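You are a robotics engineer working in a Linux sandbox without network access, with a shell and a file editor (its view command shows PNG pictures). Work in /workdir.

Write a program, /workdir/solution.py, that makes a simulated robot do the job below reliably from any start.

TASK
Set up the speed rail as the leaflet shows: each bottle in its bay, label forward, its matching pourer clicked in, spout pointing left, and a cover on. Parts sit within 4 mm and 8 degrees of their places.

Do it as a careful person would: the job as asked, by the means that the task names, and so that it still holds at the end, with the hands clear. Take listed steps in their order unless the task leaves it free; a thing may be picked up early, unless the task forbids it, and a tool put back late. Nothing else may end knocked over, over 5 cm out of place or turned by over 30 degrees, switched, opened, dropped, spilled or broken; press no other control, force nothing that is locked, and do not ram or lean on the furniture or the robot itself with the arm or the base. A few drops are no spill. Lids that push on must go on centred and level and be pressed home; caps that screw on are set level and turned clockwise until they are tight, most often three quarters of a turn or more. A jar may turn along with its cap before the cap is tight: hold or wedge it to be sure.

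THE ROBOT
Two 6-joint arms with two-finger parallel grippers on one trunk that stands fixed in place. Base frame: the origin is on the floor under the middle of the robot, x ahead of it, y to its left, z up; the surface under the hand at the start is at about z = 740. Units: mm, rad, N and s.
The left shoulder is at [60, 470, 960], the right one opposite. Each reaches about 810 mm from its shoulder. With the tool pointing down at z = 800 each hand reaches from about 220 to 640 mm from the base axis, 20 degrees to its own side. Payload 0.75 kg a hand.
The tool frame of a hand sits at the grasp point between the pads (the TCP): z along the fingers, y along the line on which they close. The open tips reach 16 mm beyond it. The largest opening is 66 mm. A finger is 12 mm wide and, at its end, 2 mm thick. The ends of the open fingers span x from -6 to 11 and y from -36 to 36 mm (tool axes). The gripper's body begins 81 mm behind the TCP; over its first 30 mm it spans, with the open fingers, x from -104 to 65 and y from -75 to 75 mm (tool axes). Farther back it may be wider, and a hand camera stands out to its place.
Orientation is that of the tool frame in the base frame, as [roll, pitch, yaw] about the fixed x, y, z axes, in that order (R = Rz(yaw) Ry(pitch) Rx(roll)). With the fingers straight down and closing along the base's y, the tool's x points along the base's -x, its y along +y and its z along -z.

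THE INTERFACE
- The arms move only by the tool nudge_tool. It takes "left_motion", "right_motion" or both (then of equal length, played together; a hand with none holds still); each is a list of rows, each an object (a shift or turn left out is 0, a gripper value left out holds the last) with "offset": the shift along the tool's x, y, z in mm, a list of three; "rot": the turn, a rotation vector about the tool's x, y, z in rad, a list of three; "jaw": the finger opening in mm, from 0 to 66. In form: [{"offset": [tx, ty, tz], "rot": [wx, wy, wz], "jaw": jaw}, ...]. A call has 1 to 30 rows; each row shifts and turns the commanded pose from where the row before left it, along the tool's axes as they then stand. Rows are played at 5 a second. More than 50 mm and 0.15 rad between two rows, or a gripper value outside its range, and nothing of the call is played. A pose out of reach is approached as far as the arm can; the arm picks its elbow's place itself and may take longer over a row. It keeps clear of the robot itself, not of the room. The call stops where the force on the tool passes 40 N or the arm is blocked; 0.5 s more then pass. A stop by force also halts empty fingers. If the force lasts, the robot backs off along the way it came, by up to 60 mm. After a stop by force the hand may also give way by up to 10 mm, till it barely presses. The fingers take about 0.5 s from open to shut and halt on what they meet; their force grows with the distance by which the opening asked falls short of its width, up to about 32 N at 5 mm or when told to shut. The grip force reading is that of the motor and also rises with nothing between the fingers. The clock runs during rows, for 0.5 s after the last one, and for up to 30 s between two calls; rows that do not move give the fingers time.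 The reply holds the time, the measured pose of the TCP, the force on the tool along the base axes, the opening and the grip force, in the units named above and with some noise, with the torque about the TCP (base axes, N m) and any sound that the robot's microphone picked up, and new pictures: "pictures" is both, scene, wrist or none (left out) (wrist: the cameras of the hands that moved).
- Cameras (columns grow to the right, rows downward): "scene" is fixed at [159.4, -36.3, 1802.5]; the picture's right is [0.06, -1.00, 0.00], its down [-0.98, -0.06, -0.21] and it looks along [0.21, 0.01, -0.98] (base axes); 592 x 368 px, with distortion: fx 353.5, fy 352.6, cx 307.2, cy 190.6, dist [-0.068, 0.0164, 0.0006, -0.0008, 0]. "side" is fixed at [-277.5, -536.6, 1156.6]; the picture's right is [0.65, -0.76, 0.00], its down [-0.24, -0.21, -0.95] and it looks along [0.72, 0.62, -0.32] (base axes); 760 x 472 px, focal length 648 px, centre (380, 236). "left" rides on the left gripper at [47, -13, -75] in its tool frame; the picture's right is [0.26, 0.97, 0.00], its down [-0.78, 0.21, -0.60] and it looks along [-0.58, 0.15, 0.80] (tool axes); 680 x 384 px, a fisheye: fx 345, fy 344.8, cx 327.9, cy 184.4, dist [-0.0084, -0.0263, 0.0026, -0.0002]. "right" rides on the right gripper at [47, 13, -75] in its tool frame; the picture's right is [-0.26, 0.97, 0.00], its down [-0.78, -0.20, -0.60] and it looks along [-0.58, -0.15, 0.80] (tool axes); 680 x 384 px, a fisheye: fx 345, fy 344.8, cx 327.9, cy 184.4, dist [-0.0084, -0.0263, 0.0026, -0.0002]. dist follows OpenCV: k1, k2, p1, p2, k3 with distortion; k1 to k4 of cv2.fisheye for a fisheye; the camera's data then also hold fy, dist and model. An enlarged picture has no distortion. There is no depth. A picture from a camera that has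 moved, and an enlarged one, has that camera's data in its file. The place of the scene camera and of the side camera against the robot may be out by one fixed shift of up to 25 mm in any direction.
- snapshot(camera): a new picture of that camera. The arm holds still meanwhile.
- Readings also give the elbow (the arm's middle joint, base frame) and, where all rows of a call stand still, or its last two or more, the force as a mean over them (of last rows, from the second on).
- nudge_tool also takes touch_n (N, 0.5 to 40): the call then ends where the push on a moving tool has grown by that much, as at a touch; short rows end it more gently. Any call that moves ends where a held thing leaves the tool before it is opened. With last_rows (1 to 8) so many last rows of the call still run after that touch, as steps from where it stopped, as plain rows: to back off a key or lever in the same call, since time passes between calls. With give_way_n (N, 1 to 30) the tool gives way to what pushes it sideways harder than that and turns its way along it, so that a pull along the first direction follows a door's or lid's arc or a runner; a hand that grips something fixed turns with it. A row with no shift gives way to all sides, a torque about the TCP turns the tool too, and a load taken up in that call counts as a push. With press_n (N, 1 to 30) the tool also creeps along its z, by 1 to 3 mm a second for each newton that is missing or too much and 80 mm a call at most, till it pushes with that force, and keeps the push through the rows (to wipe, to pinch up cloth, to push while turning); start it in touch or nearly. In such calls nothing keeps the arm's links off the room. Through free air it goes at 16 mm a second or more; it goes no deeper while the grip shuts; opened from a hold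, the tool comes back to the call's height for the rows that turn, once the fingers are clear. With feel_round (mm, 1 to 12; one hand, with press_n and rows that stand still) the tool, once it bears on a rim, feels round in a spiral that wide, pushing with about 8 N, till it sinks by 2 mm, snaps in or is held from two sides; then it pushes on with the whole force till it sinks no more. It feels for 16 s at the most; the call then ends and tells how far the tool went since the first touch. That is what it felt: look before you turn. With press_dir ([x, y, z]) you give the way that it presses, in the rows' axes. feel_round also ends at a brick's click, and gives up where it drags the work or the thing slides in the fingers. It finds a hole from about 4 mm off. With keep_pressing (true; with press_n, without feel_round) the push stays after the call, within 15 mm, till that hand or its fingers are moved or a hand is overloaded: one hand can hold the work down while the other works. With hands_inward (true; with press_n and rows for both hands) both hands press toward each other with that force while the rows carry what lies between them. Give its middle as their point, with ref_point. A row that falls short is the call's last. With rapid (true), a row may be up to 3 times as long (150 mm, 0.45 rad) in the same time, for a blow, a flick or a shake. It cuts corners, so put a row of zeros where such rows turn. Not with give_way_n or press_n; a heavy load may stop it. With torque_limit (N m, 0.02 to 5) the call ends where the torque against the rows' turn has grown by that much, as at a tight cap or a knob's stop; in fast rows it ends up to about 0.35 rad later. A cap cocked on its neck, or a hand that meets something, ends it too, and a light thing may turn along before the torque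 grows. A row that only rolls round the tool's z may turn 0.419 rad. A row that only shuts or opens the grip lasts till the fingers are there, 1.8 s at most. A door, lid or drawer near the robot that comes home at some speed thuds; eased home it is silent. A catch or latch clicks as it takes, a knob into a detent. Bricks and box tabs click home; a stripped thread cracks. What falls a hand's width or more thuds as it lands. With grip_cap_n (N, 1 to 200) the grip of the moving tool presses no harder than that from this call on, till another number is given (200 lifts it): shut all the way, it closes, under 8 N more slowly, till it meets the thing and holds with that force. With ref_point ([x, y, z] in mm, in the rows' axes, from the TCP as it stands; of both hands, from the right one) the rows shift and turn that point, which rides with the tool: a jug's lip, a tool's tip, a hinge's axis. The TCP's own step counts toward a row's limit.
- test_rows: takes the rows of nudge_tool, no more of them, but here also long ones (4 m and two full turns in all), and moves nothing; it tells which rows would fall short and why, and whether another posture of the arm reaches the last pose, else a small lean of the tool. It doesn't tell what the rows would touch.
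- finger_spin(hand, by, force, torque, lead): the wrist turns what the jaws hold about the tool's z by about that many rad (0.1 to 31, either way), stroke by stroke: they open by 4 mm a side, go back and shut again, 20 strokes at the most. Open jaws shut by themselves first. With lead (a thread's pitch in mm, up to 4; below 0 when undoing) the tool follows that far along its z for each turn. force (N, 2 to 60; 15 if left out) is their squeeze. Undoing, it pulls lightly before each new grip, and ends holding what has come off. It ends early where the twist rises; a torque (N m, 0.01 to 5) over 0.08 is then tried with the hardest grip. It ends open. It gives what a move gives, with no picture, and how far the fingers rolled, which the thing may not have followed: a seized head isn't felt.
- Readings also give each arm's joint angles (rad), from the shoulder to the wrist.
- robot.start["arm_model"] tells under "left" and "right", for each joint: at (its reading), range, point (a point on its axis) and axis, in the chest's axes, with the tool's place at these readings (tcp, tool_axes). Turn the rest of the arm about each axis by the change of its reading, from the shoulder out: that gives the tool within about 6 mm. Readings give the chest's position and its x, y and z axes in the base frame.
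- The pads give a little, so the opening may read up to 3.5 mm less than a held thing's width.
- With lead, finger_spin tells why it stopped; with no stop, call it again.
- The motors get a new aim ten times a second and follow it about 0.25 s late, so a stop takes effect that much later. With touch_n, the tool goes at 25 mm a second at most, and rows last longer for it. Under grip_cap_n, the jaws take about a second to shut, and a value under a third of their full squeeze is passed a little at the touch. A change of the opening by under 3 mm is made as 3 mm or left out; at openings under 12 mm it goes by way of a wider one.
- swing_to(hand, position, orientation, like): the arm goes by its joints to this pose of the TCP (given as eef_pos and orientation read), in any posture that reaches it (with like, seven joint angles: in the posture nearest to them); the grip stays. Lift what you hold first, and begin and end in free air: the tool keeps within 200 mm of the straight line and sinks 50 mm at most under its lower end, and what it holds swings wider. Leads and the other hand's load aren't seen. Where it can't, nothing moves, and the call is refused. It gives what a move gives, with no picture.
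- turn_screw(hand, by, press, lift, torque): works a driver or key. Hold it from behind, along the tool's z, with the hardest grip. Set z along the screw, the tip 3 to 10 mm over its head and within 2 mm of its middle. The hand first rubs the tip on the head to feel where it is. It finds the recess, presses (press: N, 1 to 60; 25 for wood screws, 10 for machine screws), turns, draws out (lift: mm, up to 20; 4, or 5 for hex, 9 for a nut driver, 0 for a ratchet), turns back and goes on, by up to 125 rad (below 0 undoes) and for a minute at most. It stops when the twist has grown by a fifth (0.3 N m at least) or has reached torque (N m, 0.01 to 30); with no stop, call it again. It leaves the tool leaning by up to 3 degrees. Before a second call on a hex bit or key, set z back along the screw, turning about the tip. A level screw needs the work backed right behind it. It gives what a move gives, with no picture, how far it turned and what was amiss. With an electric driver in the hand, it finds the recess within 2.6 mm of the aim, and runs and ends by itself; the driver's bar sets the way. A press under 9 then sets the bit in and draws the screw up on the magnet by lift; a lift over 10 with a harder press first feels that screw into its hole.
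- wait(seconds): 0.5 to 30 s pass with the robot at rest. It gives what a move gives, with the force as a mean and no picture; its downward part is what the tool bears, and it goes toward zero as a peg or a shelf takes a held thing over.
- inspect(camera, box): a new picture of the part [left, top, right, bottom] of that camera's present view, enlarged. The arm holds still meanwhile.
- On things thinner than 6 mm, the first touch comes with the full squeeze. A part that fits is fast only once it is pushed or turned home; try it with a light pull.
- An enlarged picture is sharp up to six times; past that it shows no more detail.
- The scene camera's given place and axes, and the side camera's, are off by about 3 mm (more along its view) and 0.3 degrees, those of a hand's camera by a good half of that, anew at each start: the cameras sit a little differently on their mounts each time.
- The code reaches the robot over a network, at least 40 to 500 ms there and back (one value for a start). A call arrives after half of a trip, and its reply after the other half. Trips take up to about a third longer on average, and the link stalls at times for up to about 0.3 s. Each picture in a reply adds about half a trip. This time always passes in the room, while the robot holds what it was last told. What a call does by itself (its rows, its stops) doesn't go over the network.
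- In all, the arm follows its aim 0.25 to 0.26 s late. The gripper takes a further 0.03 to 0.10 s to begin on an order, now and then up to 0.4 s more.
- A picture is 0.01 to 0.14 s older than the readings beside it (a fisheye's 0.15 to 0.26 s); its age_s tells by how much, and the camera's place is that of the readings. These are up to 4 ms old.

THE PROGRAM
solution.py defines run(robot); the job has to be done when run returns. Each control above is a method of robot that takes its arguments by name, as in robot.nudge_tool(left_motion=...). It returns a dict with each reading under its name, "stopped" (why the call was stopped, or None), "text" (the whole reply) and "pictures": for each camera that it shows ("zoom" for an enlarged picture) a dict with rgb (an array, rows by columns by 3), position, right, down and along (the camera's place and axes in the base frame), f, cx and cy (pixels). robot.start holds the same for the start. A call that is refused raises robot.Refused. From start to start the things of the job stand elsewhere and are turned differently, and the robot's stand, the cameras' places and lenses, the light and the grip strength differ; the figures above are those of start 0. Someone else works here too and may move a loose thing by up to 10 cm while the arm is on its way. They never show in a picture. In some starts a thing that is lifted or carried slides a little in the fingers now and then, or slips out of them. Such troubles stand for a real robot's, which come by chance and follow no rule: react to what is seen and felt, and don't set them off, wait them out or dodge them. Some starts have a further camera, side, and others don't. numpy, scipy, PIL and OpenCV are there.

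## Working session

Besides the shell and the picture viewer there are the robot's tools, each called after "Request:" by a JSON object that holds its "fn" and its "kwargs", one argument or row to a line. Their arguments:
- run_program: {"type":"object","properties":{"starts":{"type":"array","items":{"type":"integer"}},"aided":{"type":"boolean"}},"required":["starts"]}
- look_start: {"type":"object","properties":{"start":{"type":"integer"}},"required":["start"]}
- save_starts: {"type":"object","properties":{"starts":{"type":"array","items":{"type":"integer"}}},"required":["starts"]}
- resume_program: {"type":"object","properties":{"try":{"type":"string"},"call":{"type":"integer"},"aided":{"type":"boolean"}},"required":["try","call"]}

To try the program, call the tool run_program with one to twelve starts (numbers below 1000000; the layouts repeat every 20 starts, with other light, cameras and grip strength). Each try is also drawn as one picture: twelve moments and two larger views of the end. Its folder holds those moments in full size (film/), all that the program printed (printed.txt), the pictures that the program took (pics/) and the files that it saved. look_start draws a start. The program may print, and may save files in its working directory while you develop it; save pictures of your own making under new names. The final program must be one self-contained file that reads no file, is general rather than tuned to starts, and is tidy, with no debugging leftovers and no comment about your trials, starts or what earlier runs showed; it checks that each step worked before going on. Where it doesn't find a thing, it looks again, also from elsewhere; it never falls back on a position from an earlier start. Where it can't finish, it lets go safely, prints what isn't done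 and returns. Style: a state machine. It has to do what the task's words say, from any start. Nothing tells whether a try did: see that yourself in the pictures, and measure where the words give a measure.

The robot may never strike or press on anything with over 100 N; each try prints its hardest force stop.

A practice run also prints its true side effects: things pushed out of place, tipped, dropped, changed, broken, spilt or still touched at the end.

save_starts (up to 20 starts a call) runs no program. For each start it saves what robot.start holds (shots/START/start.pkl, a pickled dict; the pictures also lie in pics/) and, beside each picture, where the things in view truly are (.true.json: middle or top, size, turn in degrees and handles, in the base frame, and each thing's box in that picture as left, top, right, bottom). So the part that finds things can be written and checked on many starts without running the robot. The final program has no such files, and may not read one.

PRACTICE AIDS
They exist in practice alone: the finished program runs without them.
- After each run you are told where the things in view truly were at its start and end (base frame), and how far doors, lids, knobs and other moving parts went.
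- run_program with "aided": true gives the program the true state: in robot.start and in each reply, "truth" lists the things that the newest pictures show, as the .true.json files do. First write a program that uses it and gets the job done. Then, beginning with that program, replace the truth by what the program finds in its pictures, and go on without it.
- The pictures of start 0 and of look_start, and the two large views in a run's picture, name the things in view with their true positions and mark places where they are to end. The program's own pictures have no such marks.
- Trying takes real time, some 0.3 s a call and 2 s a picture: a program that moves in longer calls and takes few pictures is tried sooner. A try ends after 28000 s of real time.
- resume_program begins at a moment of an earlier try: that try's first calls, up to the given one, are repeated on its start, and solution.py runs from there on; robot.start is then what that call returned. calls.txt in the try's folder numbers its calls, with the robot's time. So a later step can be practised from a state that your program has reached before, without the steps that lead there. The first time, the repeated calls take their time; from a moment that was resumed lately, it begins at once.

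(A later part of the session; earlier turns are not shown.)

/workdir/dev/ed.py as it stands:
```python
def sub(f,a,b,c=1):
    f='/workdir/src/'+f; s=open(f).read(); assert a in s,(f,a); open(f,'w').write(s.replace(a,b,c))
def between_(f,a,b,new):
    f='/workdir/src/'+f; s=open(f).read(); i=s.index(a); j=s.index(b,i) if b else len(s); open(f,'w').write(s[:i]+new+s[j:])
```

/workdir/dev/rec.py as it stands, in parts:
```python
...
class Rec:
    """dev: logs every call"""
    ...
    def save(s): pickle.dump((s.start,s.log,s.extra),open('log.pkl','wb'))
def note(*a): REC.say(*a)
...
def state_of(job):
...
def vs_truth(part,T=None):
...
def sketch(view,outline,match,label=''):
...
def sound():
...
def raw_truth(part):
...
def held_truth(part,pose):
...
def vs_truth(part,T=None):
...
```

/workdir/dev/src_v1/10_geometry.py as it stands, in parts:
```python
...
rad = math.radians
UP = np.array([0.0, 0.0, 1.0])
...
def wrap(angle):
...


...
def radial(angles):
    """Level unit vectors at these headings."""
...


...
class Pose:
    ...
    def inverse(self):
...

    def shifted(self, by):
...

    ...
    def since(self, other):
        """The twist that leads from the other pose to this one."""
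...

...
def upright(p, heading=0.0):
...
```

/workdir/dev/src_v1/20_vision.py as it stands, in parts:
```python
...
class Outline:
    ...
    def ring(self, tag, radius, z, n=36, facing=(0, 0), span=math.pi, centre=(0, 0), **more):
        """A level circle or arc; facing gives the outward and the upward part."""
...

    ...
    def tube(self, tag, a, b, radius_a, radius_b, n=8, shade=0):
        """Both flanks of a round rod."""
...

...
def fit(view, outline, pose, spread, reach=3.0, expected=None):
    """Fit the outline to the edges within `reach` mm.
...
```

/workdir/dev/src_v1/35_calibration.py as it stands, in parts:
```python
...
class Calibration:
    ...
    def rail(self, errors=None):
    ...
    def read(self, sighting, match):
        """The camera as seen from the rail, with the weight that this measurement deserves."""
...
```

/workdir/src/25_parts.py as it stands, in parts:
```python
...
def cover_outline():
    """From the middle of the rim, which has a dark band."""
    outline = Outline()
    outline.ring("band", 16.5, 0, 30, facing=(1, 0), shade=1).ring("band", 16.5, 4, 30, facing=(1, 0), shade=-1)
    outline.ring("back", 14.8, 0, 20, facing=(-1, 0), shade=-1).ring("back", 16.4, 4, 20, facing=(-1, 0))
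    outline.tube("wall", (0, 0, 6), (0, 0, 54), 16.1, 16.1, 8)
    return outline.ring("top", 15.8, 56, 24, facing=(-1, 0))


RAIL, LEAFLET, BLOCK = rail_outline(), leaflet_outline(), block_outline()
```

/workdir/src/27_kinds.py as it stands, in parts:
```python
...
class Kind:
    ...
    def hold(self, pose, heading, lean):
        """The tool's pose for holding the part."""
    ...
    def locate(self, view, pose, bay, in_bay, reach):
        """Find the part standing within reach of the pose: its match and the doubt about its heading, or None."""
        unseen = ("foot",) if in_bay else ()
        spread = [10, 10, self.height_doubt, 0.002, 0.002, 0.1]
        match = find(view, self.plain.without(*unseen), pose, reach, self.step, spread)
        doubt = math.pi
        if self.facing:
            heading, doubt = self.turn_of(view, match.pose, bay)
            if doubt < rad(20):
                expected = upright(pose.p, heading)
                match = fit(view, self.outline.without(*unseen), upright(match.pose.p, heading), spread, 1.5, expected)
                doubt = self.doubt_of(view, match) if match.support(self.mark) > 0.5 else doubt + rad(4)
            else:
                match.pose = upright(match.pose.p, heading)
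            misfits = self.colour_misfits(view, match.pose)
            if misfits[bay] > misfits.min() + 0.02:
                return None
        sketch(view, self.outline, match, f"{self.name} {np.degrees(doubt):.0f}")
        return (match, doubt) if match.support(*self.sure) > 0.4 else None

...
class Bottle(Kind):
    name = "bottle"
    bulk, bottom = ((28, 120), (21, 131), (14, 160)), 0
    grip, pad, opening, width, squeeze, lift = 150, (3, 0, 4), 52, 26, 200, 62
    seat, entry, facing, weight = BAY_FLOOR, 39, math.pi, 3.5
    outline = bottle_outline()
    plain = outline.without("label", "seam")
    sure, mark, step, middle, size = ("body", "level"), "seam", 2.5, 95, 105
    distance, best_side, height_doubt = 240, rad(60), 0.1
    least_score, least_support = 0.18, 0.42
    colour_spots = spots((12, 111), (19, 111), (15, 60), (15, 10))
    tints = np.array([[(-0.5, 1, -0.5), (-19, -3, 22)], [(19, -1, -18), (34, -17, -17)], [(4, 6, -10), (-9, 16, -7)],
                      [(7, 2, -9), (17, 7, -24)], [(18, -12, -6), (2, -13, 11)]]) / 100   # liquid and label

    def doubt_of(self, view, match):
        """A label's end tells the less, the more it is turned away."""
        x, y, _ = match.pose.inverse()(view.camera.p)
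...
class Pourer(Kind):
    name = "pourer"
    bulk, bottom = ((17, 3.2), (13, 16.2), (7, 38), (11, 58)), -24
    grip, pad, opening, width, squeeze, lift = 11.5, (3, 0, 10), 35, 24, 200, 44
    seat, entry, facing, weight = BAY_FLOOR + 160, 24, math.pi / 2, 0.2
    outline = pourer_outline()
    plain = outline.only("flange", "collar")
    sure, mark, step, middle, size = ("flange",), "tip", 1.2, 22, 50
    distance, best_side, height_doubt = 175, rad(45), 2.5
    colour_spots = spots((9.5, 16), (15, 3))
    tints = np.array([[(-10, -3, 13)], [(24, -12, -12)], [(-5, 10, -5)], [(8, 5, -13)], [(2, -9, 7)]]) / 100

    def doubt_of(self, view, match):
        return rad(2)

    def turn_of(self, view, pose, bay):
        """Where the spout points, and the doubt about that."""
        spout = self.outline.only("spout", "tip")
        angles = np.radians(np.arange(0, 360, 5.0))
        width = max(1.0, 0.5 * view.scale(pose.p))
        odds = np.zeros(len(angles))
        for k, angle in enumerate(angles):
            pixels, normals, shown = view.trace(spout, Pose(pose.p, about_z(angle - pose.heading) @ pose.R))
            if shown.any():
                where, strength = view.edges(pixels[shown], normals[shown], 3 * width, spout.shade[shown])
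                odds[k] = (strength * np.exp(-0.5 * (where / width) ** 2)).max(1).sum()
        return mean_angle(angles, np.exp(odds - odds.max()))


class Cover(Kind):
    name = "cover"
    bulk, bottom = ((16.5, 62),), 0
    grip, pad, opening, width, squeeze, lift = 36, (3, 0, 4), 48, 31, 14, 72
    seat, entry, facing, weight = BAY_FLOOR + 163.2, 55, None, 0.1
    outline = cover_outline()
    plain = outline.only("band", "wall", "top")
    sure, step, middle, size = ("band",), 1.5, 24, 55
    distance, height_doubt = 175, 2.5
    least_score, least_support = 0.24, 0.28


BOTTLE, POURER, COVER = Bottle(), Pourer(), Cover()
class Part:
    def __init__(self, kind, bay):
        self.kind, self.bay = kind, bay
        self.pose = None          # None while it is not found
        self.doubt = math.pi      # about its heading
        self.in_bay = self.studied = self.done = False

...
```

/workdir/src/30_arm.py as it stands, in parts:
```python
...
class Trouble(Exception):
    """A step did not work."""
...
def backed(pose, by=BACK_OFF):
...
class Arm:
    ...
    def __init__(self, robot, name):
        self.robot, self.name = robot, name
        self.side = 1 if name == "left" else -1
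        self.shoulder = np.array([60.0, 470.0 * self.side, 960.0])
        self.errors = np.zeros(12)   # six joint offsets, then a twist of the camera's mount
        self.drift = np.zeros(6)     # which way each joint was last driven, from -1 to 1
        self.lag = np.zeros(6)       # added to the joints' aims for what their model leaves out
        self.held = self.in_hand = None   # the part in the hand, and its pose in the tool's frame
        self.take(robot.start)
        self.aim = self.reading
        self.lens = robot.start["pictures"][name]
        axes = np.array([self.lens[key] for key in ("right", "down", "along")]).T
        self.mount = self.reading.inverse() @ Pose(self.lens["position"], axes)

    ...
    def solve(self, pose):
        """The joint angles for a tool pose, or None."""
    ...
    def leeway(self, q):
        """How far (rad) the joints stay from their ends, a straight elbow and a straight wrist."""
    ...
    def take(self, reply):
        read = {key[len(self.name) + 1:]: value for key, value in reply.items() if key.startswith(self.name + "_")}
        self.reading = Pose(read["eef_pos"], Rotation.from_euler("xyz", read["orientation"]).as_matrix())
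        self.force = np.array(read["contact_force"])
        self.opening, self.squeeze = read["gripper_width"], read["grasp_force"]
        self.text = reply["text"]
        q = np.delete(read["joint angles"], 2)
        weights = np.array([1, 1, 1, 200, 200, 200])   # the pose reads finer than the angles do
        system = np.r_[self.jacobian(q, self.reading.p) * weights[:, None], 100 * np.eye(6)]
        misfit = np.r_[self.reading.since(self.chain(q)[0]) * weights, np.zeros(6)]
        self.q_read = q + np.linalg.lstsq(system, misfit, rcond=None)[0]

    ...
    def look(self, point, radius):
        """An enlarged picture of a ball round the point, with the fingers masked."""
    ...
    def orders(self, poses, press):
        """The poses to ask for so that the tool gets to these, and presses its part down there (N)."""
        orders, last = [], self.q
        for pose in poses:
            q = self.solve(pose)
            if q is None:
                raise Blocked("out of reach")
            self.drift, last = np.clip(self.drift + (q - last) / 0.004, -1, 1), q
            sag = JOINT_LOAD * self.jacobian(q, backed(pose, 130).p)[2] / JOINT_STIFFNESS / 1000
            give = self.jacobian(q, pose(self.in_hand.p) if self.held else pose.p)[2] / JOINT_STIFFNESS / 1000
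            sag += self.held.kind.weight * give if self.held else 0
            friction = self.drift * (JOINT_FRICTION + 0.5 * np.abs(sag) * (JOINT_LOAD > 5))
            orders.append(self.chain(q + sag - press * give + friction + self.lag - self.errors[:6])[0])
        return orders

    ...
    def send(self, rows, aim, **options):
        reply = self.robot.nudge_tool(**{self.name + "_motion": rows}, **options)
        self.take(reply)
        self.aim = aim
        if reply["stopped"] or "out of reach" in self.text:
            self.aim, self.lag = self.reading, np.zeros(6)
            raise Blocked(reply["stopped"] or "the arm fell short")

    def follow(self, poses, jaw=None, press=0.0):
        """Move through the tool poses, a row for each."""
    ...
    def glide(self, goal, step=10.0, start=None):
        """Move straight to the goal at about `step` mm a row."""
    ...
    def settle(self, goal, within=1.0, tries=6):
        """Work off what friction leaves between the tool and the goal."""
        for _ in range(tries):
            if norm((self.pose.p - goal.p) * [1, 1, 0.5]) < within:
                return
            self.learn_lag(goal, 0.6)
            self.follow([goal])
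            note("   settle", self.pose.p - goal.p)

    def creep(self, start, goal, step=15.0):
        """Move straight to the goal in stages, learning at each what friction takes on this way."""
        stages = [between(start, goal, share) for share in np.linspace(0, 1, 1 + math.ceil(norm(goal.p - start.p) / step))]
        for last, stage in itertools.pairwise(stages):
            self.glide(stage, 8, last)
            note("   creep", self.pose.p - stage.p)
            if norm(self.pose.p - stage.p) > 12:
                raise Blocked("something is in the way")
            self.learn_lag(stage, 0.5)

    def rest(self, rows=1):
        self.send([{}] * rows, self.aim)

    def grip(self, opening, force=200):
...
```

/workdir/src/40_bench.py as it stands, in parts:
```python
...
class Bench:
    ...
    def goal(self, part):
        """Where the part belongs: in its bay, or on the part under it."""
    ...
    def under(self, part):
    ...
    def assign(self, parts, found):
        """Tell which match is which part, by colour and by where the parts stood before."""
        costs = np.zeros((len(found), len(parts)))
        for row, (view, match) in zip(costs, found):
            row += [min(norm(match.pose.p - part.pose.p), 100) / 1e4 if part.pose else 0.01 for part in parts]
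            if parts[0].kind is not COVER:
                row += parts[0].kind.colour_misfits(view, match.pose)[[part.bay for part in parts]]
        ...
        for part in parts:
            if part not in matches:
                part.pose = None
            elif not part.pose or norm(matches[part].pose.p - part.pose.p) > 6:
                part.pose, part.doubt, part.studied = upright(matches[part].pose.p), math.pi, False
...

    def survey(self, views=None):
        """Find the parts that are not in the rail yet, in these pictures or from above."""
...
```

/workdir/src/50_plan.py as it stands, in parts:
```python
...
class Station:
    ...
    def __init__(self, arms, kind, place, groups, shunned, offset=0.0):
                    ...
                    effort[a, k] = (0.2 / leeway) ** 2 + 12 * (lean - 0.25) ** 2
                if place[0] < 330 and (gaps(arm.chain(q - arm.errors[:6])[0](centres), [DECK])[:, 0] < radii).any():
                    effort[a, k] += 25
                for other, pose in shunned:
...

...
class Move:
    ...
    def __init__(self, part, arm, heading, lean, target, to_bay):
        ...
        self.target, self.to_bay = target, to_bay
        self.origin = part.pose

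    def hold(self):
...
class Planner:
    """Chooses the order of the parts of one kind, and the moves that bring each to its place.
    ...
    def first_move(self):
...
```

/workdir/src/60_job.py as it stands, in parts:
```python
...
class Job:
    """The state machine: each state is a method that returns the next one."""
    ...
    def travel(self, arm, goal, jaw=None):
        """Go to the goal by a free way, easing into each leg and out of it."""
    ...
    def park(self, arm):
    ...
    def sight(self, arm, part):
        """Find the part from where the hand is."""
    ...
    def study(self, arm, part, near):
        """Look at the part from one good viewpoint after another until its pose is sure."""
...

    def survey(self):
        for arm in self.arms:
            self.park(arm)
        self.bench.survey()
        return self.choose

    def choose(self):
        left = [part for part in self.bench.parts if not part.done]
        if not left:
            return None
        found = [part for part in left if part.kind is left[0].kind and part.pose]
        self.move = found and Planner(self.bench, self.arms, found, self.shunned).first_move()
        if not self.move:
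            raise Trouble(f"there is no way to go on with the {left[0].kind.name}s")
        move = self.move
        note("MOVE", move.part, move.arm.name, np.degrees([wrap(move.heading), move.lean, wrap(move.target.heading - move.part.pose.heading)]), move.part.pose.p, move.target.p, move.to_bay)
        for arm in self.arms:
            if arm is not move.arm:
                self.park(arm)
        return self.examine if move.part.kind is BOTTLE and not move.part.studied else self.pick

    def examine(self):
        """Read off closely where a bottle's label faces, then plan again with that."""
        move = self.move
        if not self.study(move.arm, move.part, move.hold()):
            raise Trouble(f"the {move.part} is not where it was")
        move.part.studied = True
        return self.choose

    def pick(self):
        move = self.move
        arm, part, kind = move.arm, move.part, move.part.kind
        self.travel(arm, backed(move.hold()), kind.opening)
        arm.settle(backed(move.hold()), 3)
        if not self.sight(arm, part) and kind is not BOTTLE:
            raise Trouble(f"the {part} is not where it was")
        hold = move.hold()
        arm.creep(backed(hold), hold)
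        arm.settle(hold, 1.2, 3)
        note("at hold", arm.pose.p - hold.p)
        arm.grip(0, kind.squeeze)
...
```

View /workdir/dev/a.png

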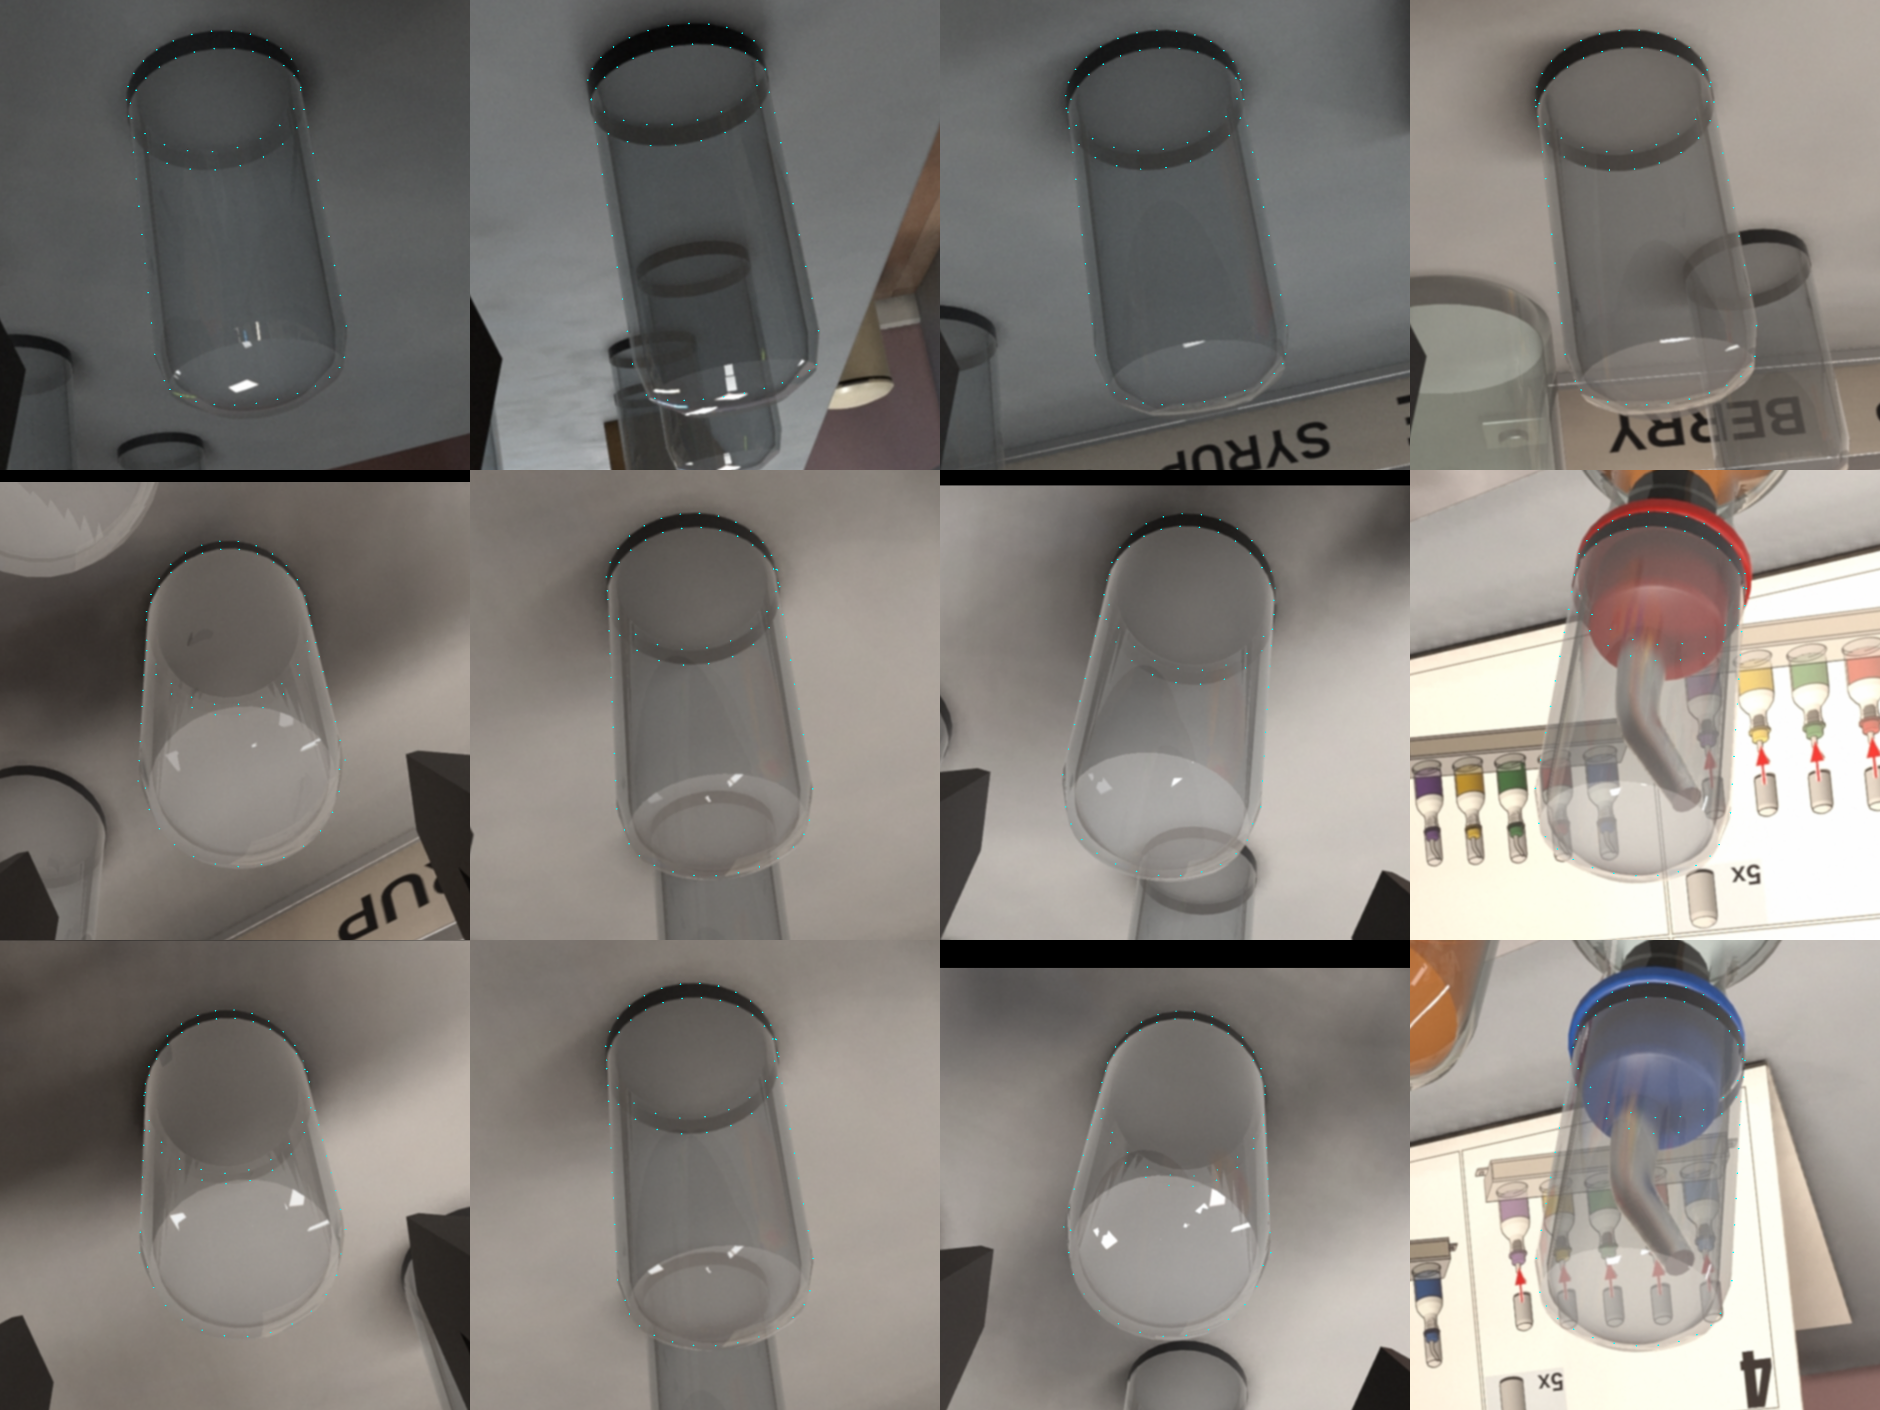

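```bash
cd /workdir; python - <<'EOF'
exec(open('/workdir/dev/ed.py').read())
f='25_parts.py'
between_(f,'''    outline.ring("band", 16.5, 0''','''

RAIL, LEAFLET''','''    outline.ring("band", 16.6, 0, 30, facing=(1, 0), shade=1).ring("band", 16.6, 3.9, 30, facing=(1, 0), shade=-1)
    outline.ring("back", 16.6, 0, 16, facing=(-1, 0)).ring("back", 16.6, 3.9, 16, facing=(-1, 0))
    outline.tube("wall", (0, 0, 6), (0, 0, 54), 16.35, 16.35, 8)
    return outline.ring("top", 15.5, 57, 24, facing=(-1, 0))
''')
f='27_kinds.py'
sub(f,"= 11.5, (3, 0, 10), 35, 24, 200, 44","= 13.2, (3, 0, 10), 35, 24, 200, 44")
sub(f,"BAY_FLOOR + 160, 24,","BAY_FLOOR + 160.3, 24,")
sub(f,"BAY_FLOOR + 163.2, 55,","BAY_FLOOR + 163.5, 55,")
sub(f,"31, 14, 72","31, 16, 72")
sub(f,"spread = [10, 10, self.height_doubt, 0.002, 0.002, 0.1]","spread = [10, 10, 2.5 if in_bay and self is not BOTTLE else 0.15, 0.002, 0.002, 0.1]")
sub(f,"distance, best_side, height_doubt = 240, rad(60), 0.1","distance, best_side = 240, rad(60)")
sub(f,"distance, best_side, height_doubt = 175, rad(45), 2.5","distance, best_side = 175, rad(45)")
sub(f,"distance, height_doubt = 175, 2.5","distance = 175")
sub(f,"        return rad(2)\n","        return rad(1)\n")
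sub(f,"self.in_bay = self.studied = self.done = False","self.in_bay = self.studied = self.hidden = self.done = False")
f='30_arm.py'
sub(f,"""        self.take(robot.start)
""","""        self.snapped = False
        self.take(robot.start)
""")
sub(f,"""        self.text = reply["text"]
""","""        self.snapped |= any(sound in reply["text"] for sound in ("snap", "click"))
""")
sub(f,""""out of reach" in self.text""",""""out of reach" in reply["text"]""")
sub(f,"""            note("   creep", self.pose.p - stage.p)
""","")
sub(f,"""            note("   settle", self.pose.p - goal.p)
""","")
sub(f,"(q - last) / 0.004","(q - last) / 0.005")
f='50_plan.py'
sub(f,"""[:, 0] < radii).any():
                    effort[a, k] += 25""","""[:, 0] < radii + 5).any():
                    effort[a, k] += 40""")
f='40_bench.py'
sub(f,"""            if part not in matches:
                part.pose = None
""","""            if part not in matches:
                part.pose = part.pose if part.hidden else None
""")
f='60_job.py'
between_(f,"    def survey(self):",None,'''    def survey(self):
        for arm in self.arms:
            self.park(arm)
        self.bench.survey()
        note("missing", [str(part) for part in self.bench.parts if not part.pose])
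        return self.choose

    def choose(self):
        self.move = None
        left = [part for part in self.bench.parts if not part.done]
        if not left:
            return None
        kind = left[0].kind
        found = [part for part in left if part.kind is kind and part.pose]
        if kind is COVER:
            loose = [part for part in found if not part.in_bay]
            for part, bay in zip(sorted(loose, key=lambda part: -part.pose.p[1]), sorted(part.bay for part in loose)):
                part.bay = bay
        self.move = move = Planner(self.bench, self.arms, found, self.shunned).first_move() if found else None
        if not move:
            raise Trouble(f"there is no way to go on with the {kind.name}s")
        note("MOVE", move.part, move.arm.name, np.degrees([wrap(move.heading), move.lean, wrap(move.target.heading - move.part.pose.heading)]), move.part.pose.p, move.target.p, move.to_bay)
        for arm in self.arms:
            if arm is not move.arm:
                self.park(arm)
        return self.examine if kind is BOTTLE and not move.part.studied else self.pick

    def examine(self):
        """Read off closely where a bottle's label faces, then plan again with that."""
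        move = self.move
        if not self.study(move.arm, move.part, move.hold()):
            raise Trouble(f"the {move.part} is not where it was")
        move.part.studied = True
        return self.choose

    def pick(self):
        move = self.move
        arm, part, kind = move.arm, move.part, move.part.kind
        self.travel(arm, backed(move.hold()), kind.opening)
        arm.settle(backed(move.hold()), 3)
        if not self.sight(arm, part):
            raise Trouble(f"the {part} is not where it was")
        hold, move.origin = move.hold(), part.pose
        self.shunned.append((arm, hold))
        arm.creep(backed(hold), hold)
        arm.settle(hold, 1.2, 4)
        note("at hold", arm.pose.p - hold.p)
        arm.grip(0, kind.squeeze)
        note("grip", arm.opening, arm.squeeze, arm.pose.p - hold.p, vs_truth(part))
        if abs(arm.opening - kind.width) > 2.5:
            raise Trouble(f"the {part} is not in the grip")
        arm.held, arm.in_hand = part, arm.pose.inverse() @ part.pose
        arm.in_hand.p[1] -= arm.in_hand([0, 0, kind.grip])[1]
        part.pose, part.hidden, part.in_bay = None, False, False
        arm.glide(hold.shifted(kind.lift * UP), 8, hold)
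        note("lifted", arm.opening, arm.pose.p - hold.p)
        self.shunned.pop()
        return self.carry

    def regard_load(self, arm):
        """Measure how the part sits in the fingers."""
        part, kind = arm.held, arm.held.kind
        if abs(arm.opening - kind.width) > 4:
            raise Trouble(f"the {part} has slipped")
        pose = arm.pose @ arm.in_hand
        view = arm.look(pose([0, 0, kind.grip - 10]), kind.size)
        match = fit(view, kind.outline, pose, [2, 2, 2, 0.01, 0.01, 0.03] if kind is POURER else [2, 2, 2, 0.002, 0.002, 0.002], 3)
        sketch(view, kind.outline, match, "in hand " + kind.name)
        note("in hand", match.pose.p - pose.p, np.degrees(match.pose.since(pose)[3:]), "was", held_truth(part, pose), "now", held_truth(part, match.pose))
        arm.in_hand = arm.pose.inverse() @ match.pose

    def carry(self):
        move = self.move
        arm, part, kind = move.arm, move.part, move.part.kind
        if move.to_bay and kind is not BOTTLE:
            if not self.study(arm, self.bench.under(part), move.target @ arm.in_hand.inverse()):
                raise Trouble(f"the {self.bench.under(part)} is not in sight")
            move.target = upright(self.bench.goal(part).p, move.target.heading)
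        self.travel(arm, (move.target @ arm.in_hand.inverse()).shifted(kind.lift * UP))
        arm.rest()
        self.regard_load(arm)
        return self.insert

    def insert(self):
        """Lower the part into its place; where it lands on a rim, try again a little to each side."""
        move = self.move
        arm, kind = move.arm, move.part.kind
        for shift in [0 * UP, *2.5 * radial(np.arange(4) * math.tau / 4), *4.5 * radial((np.arange(6) + 0.5) * math.tau / 6)]:
            move.seated = (move.target @ arm.in_hand.inverse()).shifted(shift)
            if arm.lower(move.seated, kind.lift, kind.entry + 4):
                return self.press
            note("STUCK", arm.pose.p - move.seated.p, arm.force)
            arm.glide(move.seated.shifted(kind.lift * UP), 8)
            self.regard_load(arm)
        raise Trouble(f"the {move.part} does not go into its place")

    def press(self):
        """Press the part home; a pourer goes into its bottle with a click."""
        move = self.move
        arm, clicks = move.arm, move.to_bay and move.part.kind is POURER
        arm.snapped = False
        for force in (7, 12, 16, 20, 24, 28, 8, 18, 26, 32) if clicks else (4,):
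            arm.follow([move.seated], press=force)
            note("  press", force, arm.pose.p - move.seated.p, np.degrees(arm.pose.since(move.seated)[3:]), arm.force, sound())
            if arm.snapped:
                break
        if clicks and not arm.snapped:
            print(f"No click was heard from the {move.part}.")
        return self.release

    def release(self):
        move = self.move
        arm, part, kind = move.arm, move.part, move.part.kind
        arm.follow([arm.pose], press=kind.weight)
        pose = arm.pose @ arm.in_hand
        part.pose, part.in_bay = upright([*pose.p[:2], move.target.p[2]], pose.heading), move.to_bay
        part.doubt, part.studied = rad(5), False
        arm.held, hold = None, arm.pose
        arm.grip(kind.opening + 4)
        arm.creep(hold, backed(hold), 20)
        return self.check

    def check(self):
        move = self.move
        part, kind = move.part, move.part.kind
        if not self.study(move.arm, part, move.arm.pose):
            part.in_bay = False
            raise Trouble(f"the {part} is not where it was set down")
        part.studied = True
        if part.in_bay:
            off = part.pose.since(self.bench.goal(part))
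            note("CHECK", part, off[:3], np.degrees(off[5]), raw_truth(part))
            part.done = kind is POURER or (abs(off[5]) < rad(3.5) if kind is BOTTLE else off[2] < 3)
        return self.survey

    def recover(self):
        """Put back what is still in the hand, or let go and get clear."""
        move = self.move
        if not move:
            return self.survey
        arm, part = move.arm, move.part
        if arm.held and abs(arm.opening - part.kind.width) < 4 and move.target is not move.origin:
            self.shunned.append((arm, move.target @ arm.in_hand.inverse()))
            move.target, move.to_bay = move.origin, move.from_bay
            return self.carry
        self.move = arm.held = None
        part.hidden = False
        arm.grip(max(arm.opening, part.kind.opening))
        if arm.leeway(arm.solve(backed(arm.pose))) > 0.02:
            arm.glide(backed(arm.pose))
        return self.survey

    def run(self):
        state, troubles = self.prepare, 0
        while state:
            try:
                state = state()
            except (Trouble, self.robot.Refused) as trouble:
                print(f"{state.__name__}: {trouble}")
                note("TROUBLE", state.__name__, trouble, REC.last["text"][:200].replace("\\n", " | "), sound())
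                troubles += 1
                state = self.recover if troubles < 8 and state not in (self.prepare, self.calibrate) else None
            keep(self, state)
        for part in self.bench.parts:
            if not part.done:
                print(f"Not done: the {part}.")
''')
f='30_arm.py'
sub(f,"""    def rest(self, rows=1):""",'''    def lower(self, goal, above, entry):
        """Come down to the goal, giving way sideways from the entry's height on; tells whether it got there."""
        heights = np.linspace(entry, 0, 1 + math.ceil(entry / 9))
        self.settle(goal.shifted(above * UP), 2.5, 3)
        self.creep(goal.shifted(above * UP), goal.shifted(entry * UP), 7)
        self.settle(goal.shifted(entry * UP), 1.1, 3)
        note("entry", self.pose.p - goal.p - entry * UP)
        for last, height in itertools.pairwise(heights):
            self.glide(goal.shifted(height * UP), 4, goal.shifted(last * UP))
            note("  down", height, self.pose.p - goal.p - height * UP, self.force, sound())
            if self.pose.p[2] - goal.p[2] > height + 9:
                return False
        return True

    def rest(self, rows=1):''')
f='50_plan.py'
sub(f,"        self.origin = part.pose\n","        self.origin, self.from_bay = part.pose, part.in_bay\n        self.seated = None   # the tool's pose with the part set down\n")
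EOF
cat >> dev/rec.py <<'EOF'
STATES={}
def keep(job,state):
    if job.bench.rail and state: STATES[REC.n]=(state.__name__,state_of(job))
EOF
cat > dev/main.py <<'EOF'
def run(robot):
    robot=Rec(robot); job=Job(robot); T0=time.time()
    try: job.run()
    except Exception: note('CRASH',traceback.format_exc()); note(robot.last['text'][:300]); print('CRASH')
    finally:
        note('END wall',time.time()-T0,'rail',job.bench.rail.p,np.degrees(job.bench.rail.heading))
        robot.save(); pickle.dump(STATES,open('states.pkl','wb'))
EOF
dev/mk.sh dev/main.py; python -c "import solution"; df -h /workdir | tail -1; du -sh runs
```

```text
/dev/vda        252G  3.0G   79G   4% /
1.4G	runs
```

Request:
{"fn": "run_program", "kwargs": {
  "starts": [0,1,2,3,4,5],
  "aided": true
}}

```text
start 0: the program ran to its end; ended at 1547 s after 1033 calls; force stops 0; side effects: none; picture: runs/021_start0/film.png
truly, at the start (base frame, mm): gin batch bottle middle [605.0, -235.0, 820.0], turned -22.0 degrees; dust cover middle [318.0, 90.0, 771.0], turned 146.0 degrees; rum batch bottle middle [412.0, 362.0, 820.0], turned 23.0 degrees; dust cover middle [365.0, 7.0, 771.0], turned 121.0 degrees; lime batch bottle middle [356.0, -255.0, 820.0], turned -109.0 degrees; dust cover middle [250.0, -121.0, 771.0], turned 132.0 degrees; syrup batch bottle middle [514.0, 360.0, 820.0], turned -89.0 degrees; dust cover middle [228.0, -62.0, 771.0], turned -92.0 degrees; berry batch bottle middle [285.0, 402.0, 820.0], turned 71.0 degrees; dust cover middle [271.0, -252.0, 771.0], turned -16.0 degrees; blue pourer middle [220.0, 125.0, 789.0], turned -60.0 degrees; red pourer middle [221.0, 21.0, 789.0], turned -140.0 degrees; green pourer middle [219.0, 229.0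, 789.0], turned -15.0 degrees; yellow pourer middle [220.0, 177.0, 789.0], turned -90.0 degrees; purple pourer middle [220.0, 73.0, 789.0], turned -110.0 degrees; pourer block middle [220.0, 125.0, 756.0], turned -90.0 degrees
truly, at the end (base frame, mm): gin batch bottle middle [458.0, 211.0, 824.0], turned -90.0 degrees; dust cover middle [457.0, 212.0, 938.0], turned 146.0 degrees; rum batch bottle middle [459.0, 123.0, 824.0], turned -90.0 degrees; dust cover middle [459.0, 123.0, 938.0], turned 120.0 degrees; lime batch bottle middle [459.0, 39.0, 824.0], turned -89.0 degrees; dust cover middle [461.0, -44.0, 938.0], turned 93.0 degrees; syrup batch bottle middle [461.0, -45.0, 824.0], turned -88.0 degrees; dust cover middle [459.0, 39.0, 938.0], turned -32.0 degrees; berry batch bottle middle [462.0, -129.0, 824.0], turned -91.0 degrees; dust cover middle [462.0, -130.0, 938.0], turned -12.0 degrees; blue pourer middle [458.0, 211.0, 921.0], turned -89.0 degrees; red pourer middle [459.0, 123.0, 921.0], turned -90.0 degrees; green pourer middle [459.0, 39.0, 921.0], turned -89.0 degrees; yellow pourer middle [461.0, -45.0, 921.0], turned -91.0 degrees; purple pourer middle [462.0, -129.0, 921.0], turned -90.0 degrees; ice strainer middle [250.0, 650.0, 765.0], turned 90.0 degrees
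choose: there is no way to go on with the covers
choose: there is no way to go on with the covers

start 1: the program ran to its end; ended at 352 s after 253 calls; force stops 1, the hardest at 40 N; side effects: none; picture: runs/021_start1/film.png
truly, at the start (base frame, mm): gin batch bottle middle [627.0, -343.0, 820.0], turned -172.0 degrees; dust cover middle [363.0, -128.0, 771.0], turned 88.0 degrees; rum batch bottle middle [464.0, 191.0, 820.0], turned -130.0 degrees; dust cover middle [428.0, -209.0, 771.0], turned 43.0 degrees; lime batch bottle middle [487.0, -353.0, 820.0], turned 13.0 degrees; dust cover middle [353.0, -200.0, 771.0], turned 64.0 degrees; syrup batch bottle middle [530.0, 320.0, 820.0], turned -62.0 degrees; dust cover middle [332.0, -275.0, 771.0], turned -118.0 degrees; berry batch bottle middle [353.0, 274.0, 820.0], turned -87.0 degrees; dust cover middle [327.0, -370.0, 771.0], turned 99.0 degrees; blue pourer middle [363.0, 49.0, 789.0], turned -56.0 degrees; red pourer middle [370.0, -55.0, 789.0], turned -136.0 degrees; green pourer middle [356.0, 153.0, 789.0], turned -11.0 degrees; yellow pourer middle [359.0, 101.0, 789.0], turned -86.0 degrees; purple pourer middle [366.0, -3.0, 789.0], turned -106.0 degrees; pourer block middle [363.0, 49.0, 756.0], turned -86.0 degrees
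truly, at the end (base frame, mm): gin batch bottle middle [627.0, -343.0, 820.0], turned -172.0 degrees; dust cover middle [363.0, -128.0, 771.0], turned 88.0 degrees; rum batch bottle middle [464.0, 191.0, 820.0], turned -130.0 degrees; dust cover middle [428.0, -209.0, 771.0], turned 43.0 degrees; lime batch bottle middle [560.0, -59.0, 824.0], turned -83.0 degrees; dust cover middle [353.0, -200.0, 771.0], turned 64.0 degrees; syrup batch bottle middle [530.0, 320.0, 820.0], turned -62.0 degrees; dust cover middle [332.0, -275.0, 771.0], turned -118.0 degrees; berry batch bottle middle [353.0, 274.0, 820.0], turned -87.0 degrees; dust cover middle [327.0, -370.0, 771.0], turned 99.0 degrees; blue pourer middle [363.0, 49.0, 789.0], turned -56.0 degrees; red pourer middle [370.0, -55.0, 789.0], turned -136.0 degrees; green pourer middle [356.0, 153.0, 789.0], turned -11.0 degrees; yellow pourer middle [359.0, 101.0, 789.0], turned -86.0 degrees; purple pourer middle [366.0, -3.0, 789.0], turned -106.0 degrees; speed rail leaflet middle [782.0, -88.0, 873.0], turned -91.0 degrees
insert: something is in the way
carry: stopped in row 4 (right hand): the force on the tool passed its limit at 40 N (the readings are from after the stop); the commanded pose is now the measured one
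examine: the lime bottle is not where it was
examine: the lime bottle is not where it was
pick: the lime bottle is not where it was
pick: the lime bottle is not where it was
pick: the lime bottle is not where it was
pick: the lime bottle is not where it was
Not done: the gin bottle.
Not done: the rum bottle.
Not done: the lime bottle.
Not done: the syrup bottle.
Not done: the berry bottle.
Not done: the gin pourer.
Not done: the rum pourer.
Not done: the lime pourer.
Not done: the syrup pourer.
Not done: the berry pourer.
Not done: the gin cover.
Not done: the rum cover.
Not done: the lime cover.
Not done: the syrup cover.
Not done: the berry cover.

start 2: the program ran to its end; ended at 685 s after 567 calls; force stops 2, the hardest at 40 N; side effects: none; picture: runs/021_start2/film.png
truly, at the start (base frame, mm): gin batch bottle middle [435.0, -251.0, 820.0], turned -26.0 degrees; dust cover middle [268.0, -136.0, 771.0], turned 113.0 degrees; rum batch bottle middle [581.0, 262.0, 820.0], turned 95.0 degrees; dust cover middle [403.0, -109.0, 771.0], turned -84.0 degrees; lime batch bottle middle [406.0, -344.0, 820.0], turned 59.0 degrees; dust cover middle [350.0, -103.0, 771.0], turned 94.0 degrees; syrup batch bottle middle [534.0, 371.0, 820.0], turned -142.0 degrees; dust cover middle [415.0, -173.0, 771.0], turned 108.0 degrees; berry batch bottle middle [356.0, 335.0, 820.0], turned -41.0 degrees; dust cover middle [352.0, -208.0, 771.0], turned 137.0 degrees; blue pourer middle [286.0, 127.0, 789.0], turned -55.0 degrees; red pourer middle [295.0, 24.0, 789.0], turned -135.0 degrees; green pourer middle [276.0, 231.0, 789.0], turned -10.0 degrees; yellow pourer middle [281.0, 179.0, 789.0], turned -85.0 degrees; purple pourer middle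 [290.0, 76.0, 789.0], turned -105.0 degrees; pourer block middle [286.0, 127.0, 756.0], turned -85.0 degrees
truly, at the end (base frame, mm): gin batch bottle middle [511.0, 161.0, 824.0], turned -90.0 degrees; dust cover middle [268.0, -136.0, 771.0], turned 113.0 degrees; rum batch bottle middle [511.0, 74.0, 824.0], turned -90.0 degrees; dust cover middle [403.0, -109.0, 771.0], turned -84.0 degrees; lime batch bottle middle [510.0, -10.0, 824.0], turned -89.0 degrees; dust cover middle [350.0, -103.0, 771.0], turned 94.0 degrees; syrup batch bottle middle [510.0, -95.0, 824.0], turned -90.0 degrees; dust cover middle [415.0, -173.0, 771.0], turned 108.0 degrees; berry batch bottle middle [511.0, -178.0, 824.0], turned -90.0 degrees; dust cover middle [352.0, -208.0, 771.0], turned 137.0 degrees; blue pourer middle [286.0, 127.0, 789.0], turned -55.0 degrees; red pourer middle [295.0, 24.0, 789.0], turned -135.0 degrees; green pourer middle [276.0, 231.0, 789.0], turned -10.0 degrees; yellow pourer middle [281.0, 179.0, 789.0], turned -85.0 degrees; purple pourer middle [290.0, 76.0, 789.0], turned -105.0 degrees; valve block middle [280.0, 780.0, 750.0], turned -90.0 degrees
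insert: stopped in row 1 (right hand): the force on the tool passed its limit at 40 N (the readings are from after the stop); the commanded pose is now the measured one
carry: stopped in row 3 (right hand): the force on the tool passed its limit at 40 N (the readings are from after the stop); the commanded pose is now the measured one
choose: there is no way to go on with the bottles
choose: there is no way to go on with the bottles
choose: there is no way to go on with the bottles
choose: there is no way to go on with the bottles
choose: there is no way to go on with the bottles
choose: there is no way to go on with the bottles
Not done: the lime bottle.
Not done: the gin pourer.
Not done: the rum pourer.
Not done: the lime pourer.
Not done: the syrup pourer.
Not done: the berry pourer.
Not done: the gin cover.
Not done: the rum cover.
Not done: the lime cover.
Not done: the syrup cover.
Not done: the berry cover.

start 3: the program ran to its end; ended at 1709 s after 997 calls; force stops 1, the hardest at 44 N; side effects: none; picture: runs/021_start3/film.png
truly, at the start (base frame, mm): gin batch bottle middle [587.0, -181.0, 820.0], turned 8.0 degrees; dust cover middle [327.0, 191.0, 771.0], turned 56.0 degrees; rum batch bottle middle [372.0, 402.0, 820.0], turned 91.0 degrees; dust cover middle [366.0, -89.0, 771.0], turned -130.0 degrees; lime batch bottle middle [442.0, -144.0, 820.0], turned 62.0 degrees; dust cover middle [365.0, -177.0, 771.0], turned 65.0 degrees; syrup batch bottle middle [484.0, 424.0, 820.0], turned -34.0 degrees; dust cover middle [228.0, -120.0, 771.0], turned 100.0 degrees; berry batch bottle middle [357.0, 500.0, 820.0], turned -55.0 degrees; dust cover middle [237.0, -195.0, 771.0], turned 67.0 degrees; blue pourer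 middle [236.0, 238.0, 789.0], turned -61.0 degrees; red pourer middle [234.0, 134.0, 789.0], turned -141.0 degrees; green pourer middle [238.0, 342.0, 789.0], turned -16.0 degrees; yellow pourer middle [237.0, 290.0, 789.0], turned -91.0 degrees; purple pourer middle [235.0, 186.0, 789.0], turned -111.0 degrees; pourer block middle [236.0, 238.0, 756.0], turned -91.0 degrees
truly, at the end (base frame, mm): gin batch bottle middle [460.0, 311.0, 824.0], turned -90.0 degrees; dust cover middle [459.0, 311.0, 938.0], turned 56.0 degrees; rum batch bottle middle [462.0, 225.0, 824.0], turned -90.0 degrees; dust cover middle [463.0, 225.0, 938.0], turned -130.0 degrees; lime batch bottle middle [461.0, 143.0, 824.0], turned -90.0 degrees; dust cover middle [458.0, 52.0, 938.0], turned 14.0 degrees; syrup batch bottle middle [459.0, 52.0, 824.0], turned -90.0 degrees; dust cover middle [461.0, 143.0, 938.0], turned 107.0 degrees; berry batch bottle middle [462.0, -31.0, 824.0], turned -89.0 degrees; dust cover middle [462.0, -31.0, 938.0], turned 3.0 degrees; blue pourer middle [460.0, 311.0, 921.0], turned -89.0 degrees; red pourer middle [462.0, 225.0, 921.0], turned -90.0 degrees; green pourer middle [461.0, 143.0, 921.0], turned -87.0 degrees; yellow pourer middle [459.0, 52.0, 921.0], turned -92.0 degrees; purple pourer middle [462.0, -31.0, 921.0], turned -89.0 degrees; ice strainer middle [250.0, 750.0, 765.0], turned 90.0 degrees
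truly, parts that move: light switch rocker turns from -7 (shut) to 7 (open) degrees: 7 at the start, 7 to 7 on the way, 7 at the end
carry: stopped in row 4 (right hand): the force on the tool passed its limit at 44 N (the readings are from after the stop); the commanded pose is now the measured one

start 4: the program ran to its end; ended at 1540 s after 1074 calls; force stops 0; side effects: none; picture: runs/021_start4/film.png
truly, at the start (base frame, mm): gin batch bottle middle [610.0, -226.0, 820.0], turned -145.0 degrees; dust cover middle [436.0, 47.0, 771.0], turned 86.0 degrees; rum batch bottle middle [461.0, 434.0, 820.0], turned 100.0 degrees; dust cover middle [397.0, -52.0, 771.0], turned -167.0 degrees; lime batch bottle middle [445.0, -242.0, 820.0], turned 157.0 degrees; dust cover middle [309.0, 5.0, 771.0], turned 89.0 degrees; syrup batch bottle middle [622.0, 440.0, 820.0], turned 167.0 degrees; dust cover middle [490.0, -171.0, 771.0], turned 99.0 degrees; berry batch bottle middle [365.0, 423.0, 820.0], turned 14.0 degrees; dust cover middle [400.0, -116.0, 771.0], turned 117.0 degrees; blue pourer middle [351.0, 197.0, 789.0], turned -55.0 degrees; red pourer middle [360.0, 93.0, 789.0], turned -135.0 degrees; green pourer middle [341.0, 300.0, 789.0], turned -10.0 degrees; yellow pourer middle [346.0, 249.0, 789.0], turned -85.0 degrees; purple pourer middle [356.0, 145.0, 789.0], turned -105.0 degrees; pourer block middle [351.0, 197.0, 756.0], turned -85.0 degrees
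truly, at the end (base frame, mm): gin batch bottle middle [560.0, 260.0, 824.0], turned -90.0 degrees; dust cover middle [560.0, 260.0, 938.0], turned 85.0 degrees; rum batch bottle middle [561.0, 174.0, 824.0], turned -92.0 degrees; dust cover middle [562.0, 91.0, 938.0], turned -148.0 degrees; lime batch bottle middle [562.0, 91.0, 824.0], turned -90.0 degrees; dust cover middle [560.0, 174.0, 938.0], turned 88.0 degrees; syrup batch bottle middle [562.0, 6.0, 824.0], turned -92.0 degrees; dust cover middle [559.0, -82.0, 938.0], turned 79.0 degrees; berry batch bottle middle [559.0, -82.0, 824.0], turned -90.0 degrees; dust cover middle [562.0, 6.0, 938.0], turned 146.0 degrees; blue pourer middle [560.0, 260.0, 921.0], turned -89.0 degrees; red pourer middle [561.0, 174.0, 921.0], turned -89.0 degrees; green pourer middle [562.0, 91.0, 921.0], turned -91.0 degrees; yellow pourer middle [562.0, 6.0, 921.0], turned -89.0 degrees; purple pourer middle [559.0, -82.0, 921.0], turned -89.0 degrees; ice strainer middle [350.0, 700.0, 765.0], turned 90.0 degrees
choose: there is no way to go on with the pourers
pick: the gin cover is not where it was

start 5: the program ran to its end; ended at 1375 s after 947 calls; force stops 0; side effects: none; picture: runs/021_start5/film.png
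truly, at the start (base frame, mm): gin batch bottle middle [596.0, -290.0, 820.0], turned 33.0 degrees; dust cover middle [266.0, 21.0, 771.0], turned 95.0 degrees; rum batch bottle middle [475.0, 316.0, 820.0], turned 130.0 degrees; dust cover middle [278.0, -60.0, 771.0], turned -104.0 degrees; lime batch bottle middle [481.0, -308.0, 820.0], turned 155.0 degrees; dust cover middle [395.0, -251.0, 771.0], turned 89.0 degrees; syrup batch bottle middle [635.0, 265.0, 820.0], turned -121.0 degrees; dust cover middle [306.0, -173.0, 771.0], turned 62.0 degrees; berry batch bottle middle [276.0, 344.0, 820.0], turned 103.0 degrees; dust cover middle [400.0, -347.0, 771.0], turned 18.0 degrees; blue pourer middle [392.0, 9.0, 789.0], turned -66.0 degrees; red pourer middle [382.0, -94.0, 789.0], turned -146.0 degrees; green pourer middle [403.0, 113.0, 789.0], turned -21.0 degrees; yellow pourer middle [398.0, 61.0, 789.0], turned -96.0 degrees; purple pourer middle [387.0, -42.0, 789.0], turned -116.0 degrees; pourer block middle [392.0, 9.0, 756.0], turned -96.0 degrees
truly, at the end (base frame, mm): gin batch bottle middle [512.0, 161.0, 824.0], turned -90.0 degrees; dust cover middle [511.0, 161.0, 938.0], turned 96.0 degrees; rum batch bottle middle [509.0, 75.0, 824.0], turned -90.0 degrees; dust cover middle [510.0, 74.0, 938.0], turned -94.0 degrees; lime batch bottle middle [509.0, -11.0, 824.0], turned -91.0 degrees; dust cover middle [510.0, -96.0, 938.0], turned 69.0 degrees; syrup batch bottle middle [510.0, -96.0, 824.0], turned -91.0 degrees; dust cover middle [509.0, -11.0, 938.0], turned 121.0 degrees; berry batch bottle middle [511.0, -180.0, 824.0], turned -90.0 degrees; dust cover middle [511.0, -180.0, 938.0], turned 18.0 degrees; blue pourer middle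 [512.0, 161.0, 921.0], turned -90.0 degrees; red pourer middle [509.0, 75.0, 921.0], turned -88.0 degrees; green pourer middle [509.0, -11.0, 921.0], turned -92.0 degrees; yellow pourer middle [510.0, -96.0, 921.0], turned -90.0 degrees; purple pourer middle [511.0, -180.0, 921.0], turned -90.0 degrees; ice strainer middle [300.0, 600.0, 765.0], turned 90.0 degrees
truly, parts that move: light switch rocker turns from -7 (shut) to 7 (open) degrees: 7 at the start, 7 to 7 on the way, 7 at the end
```

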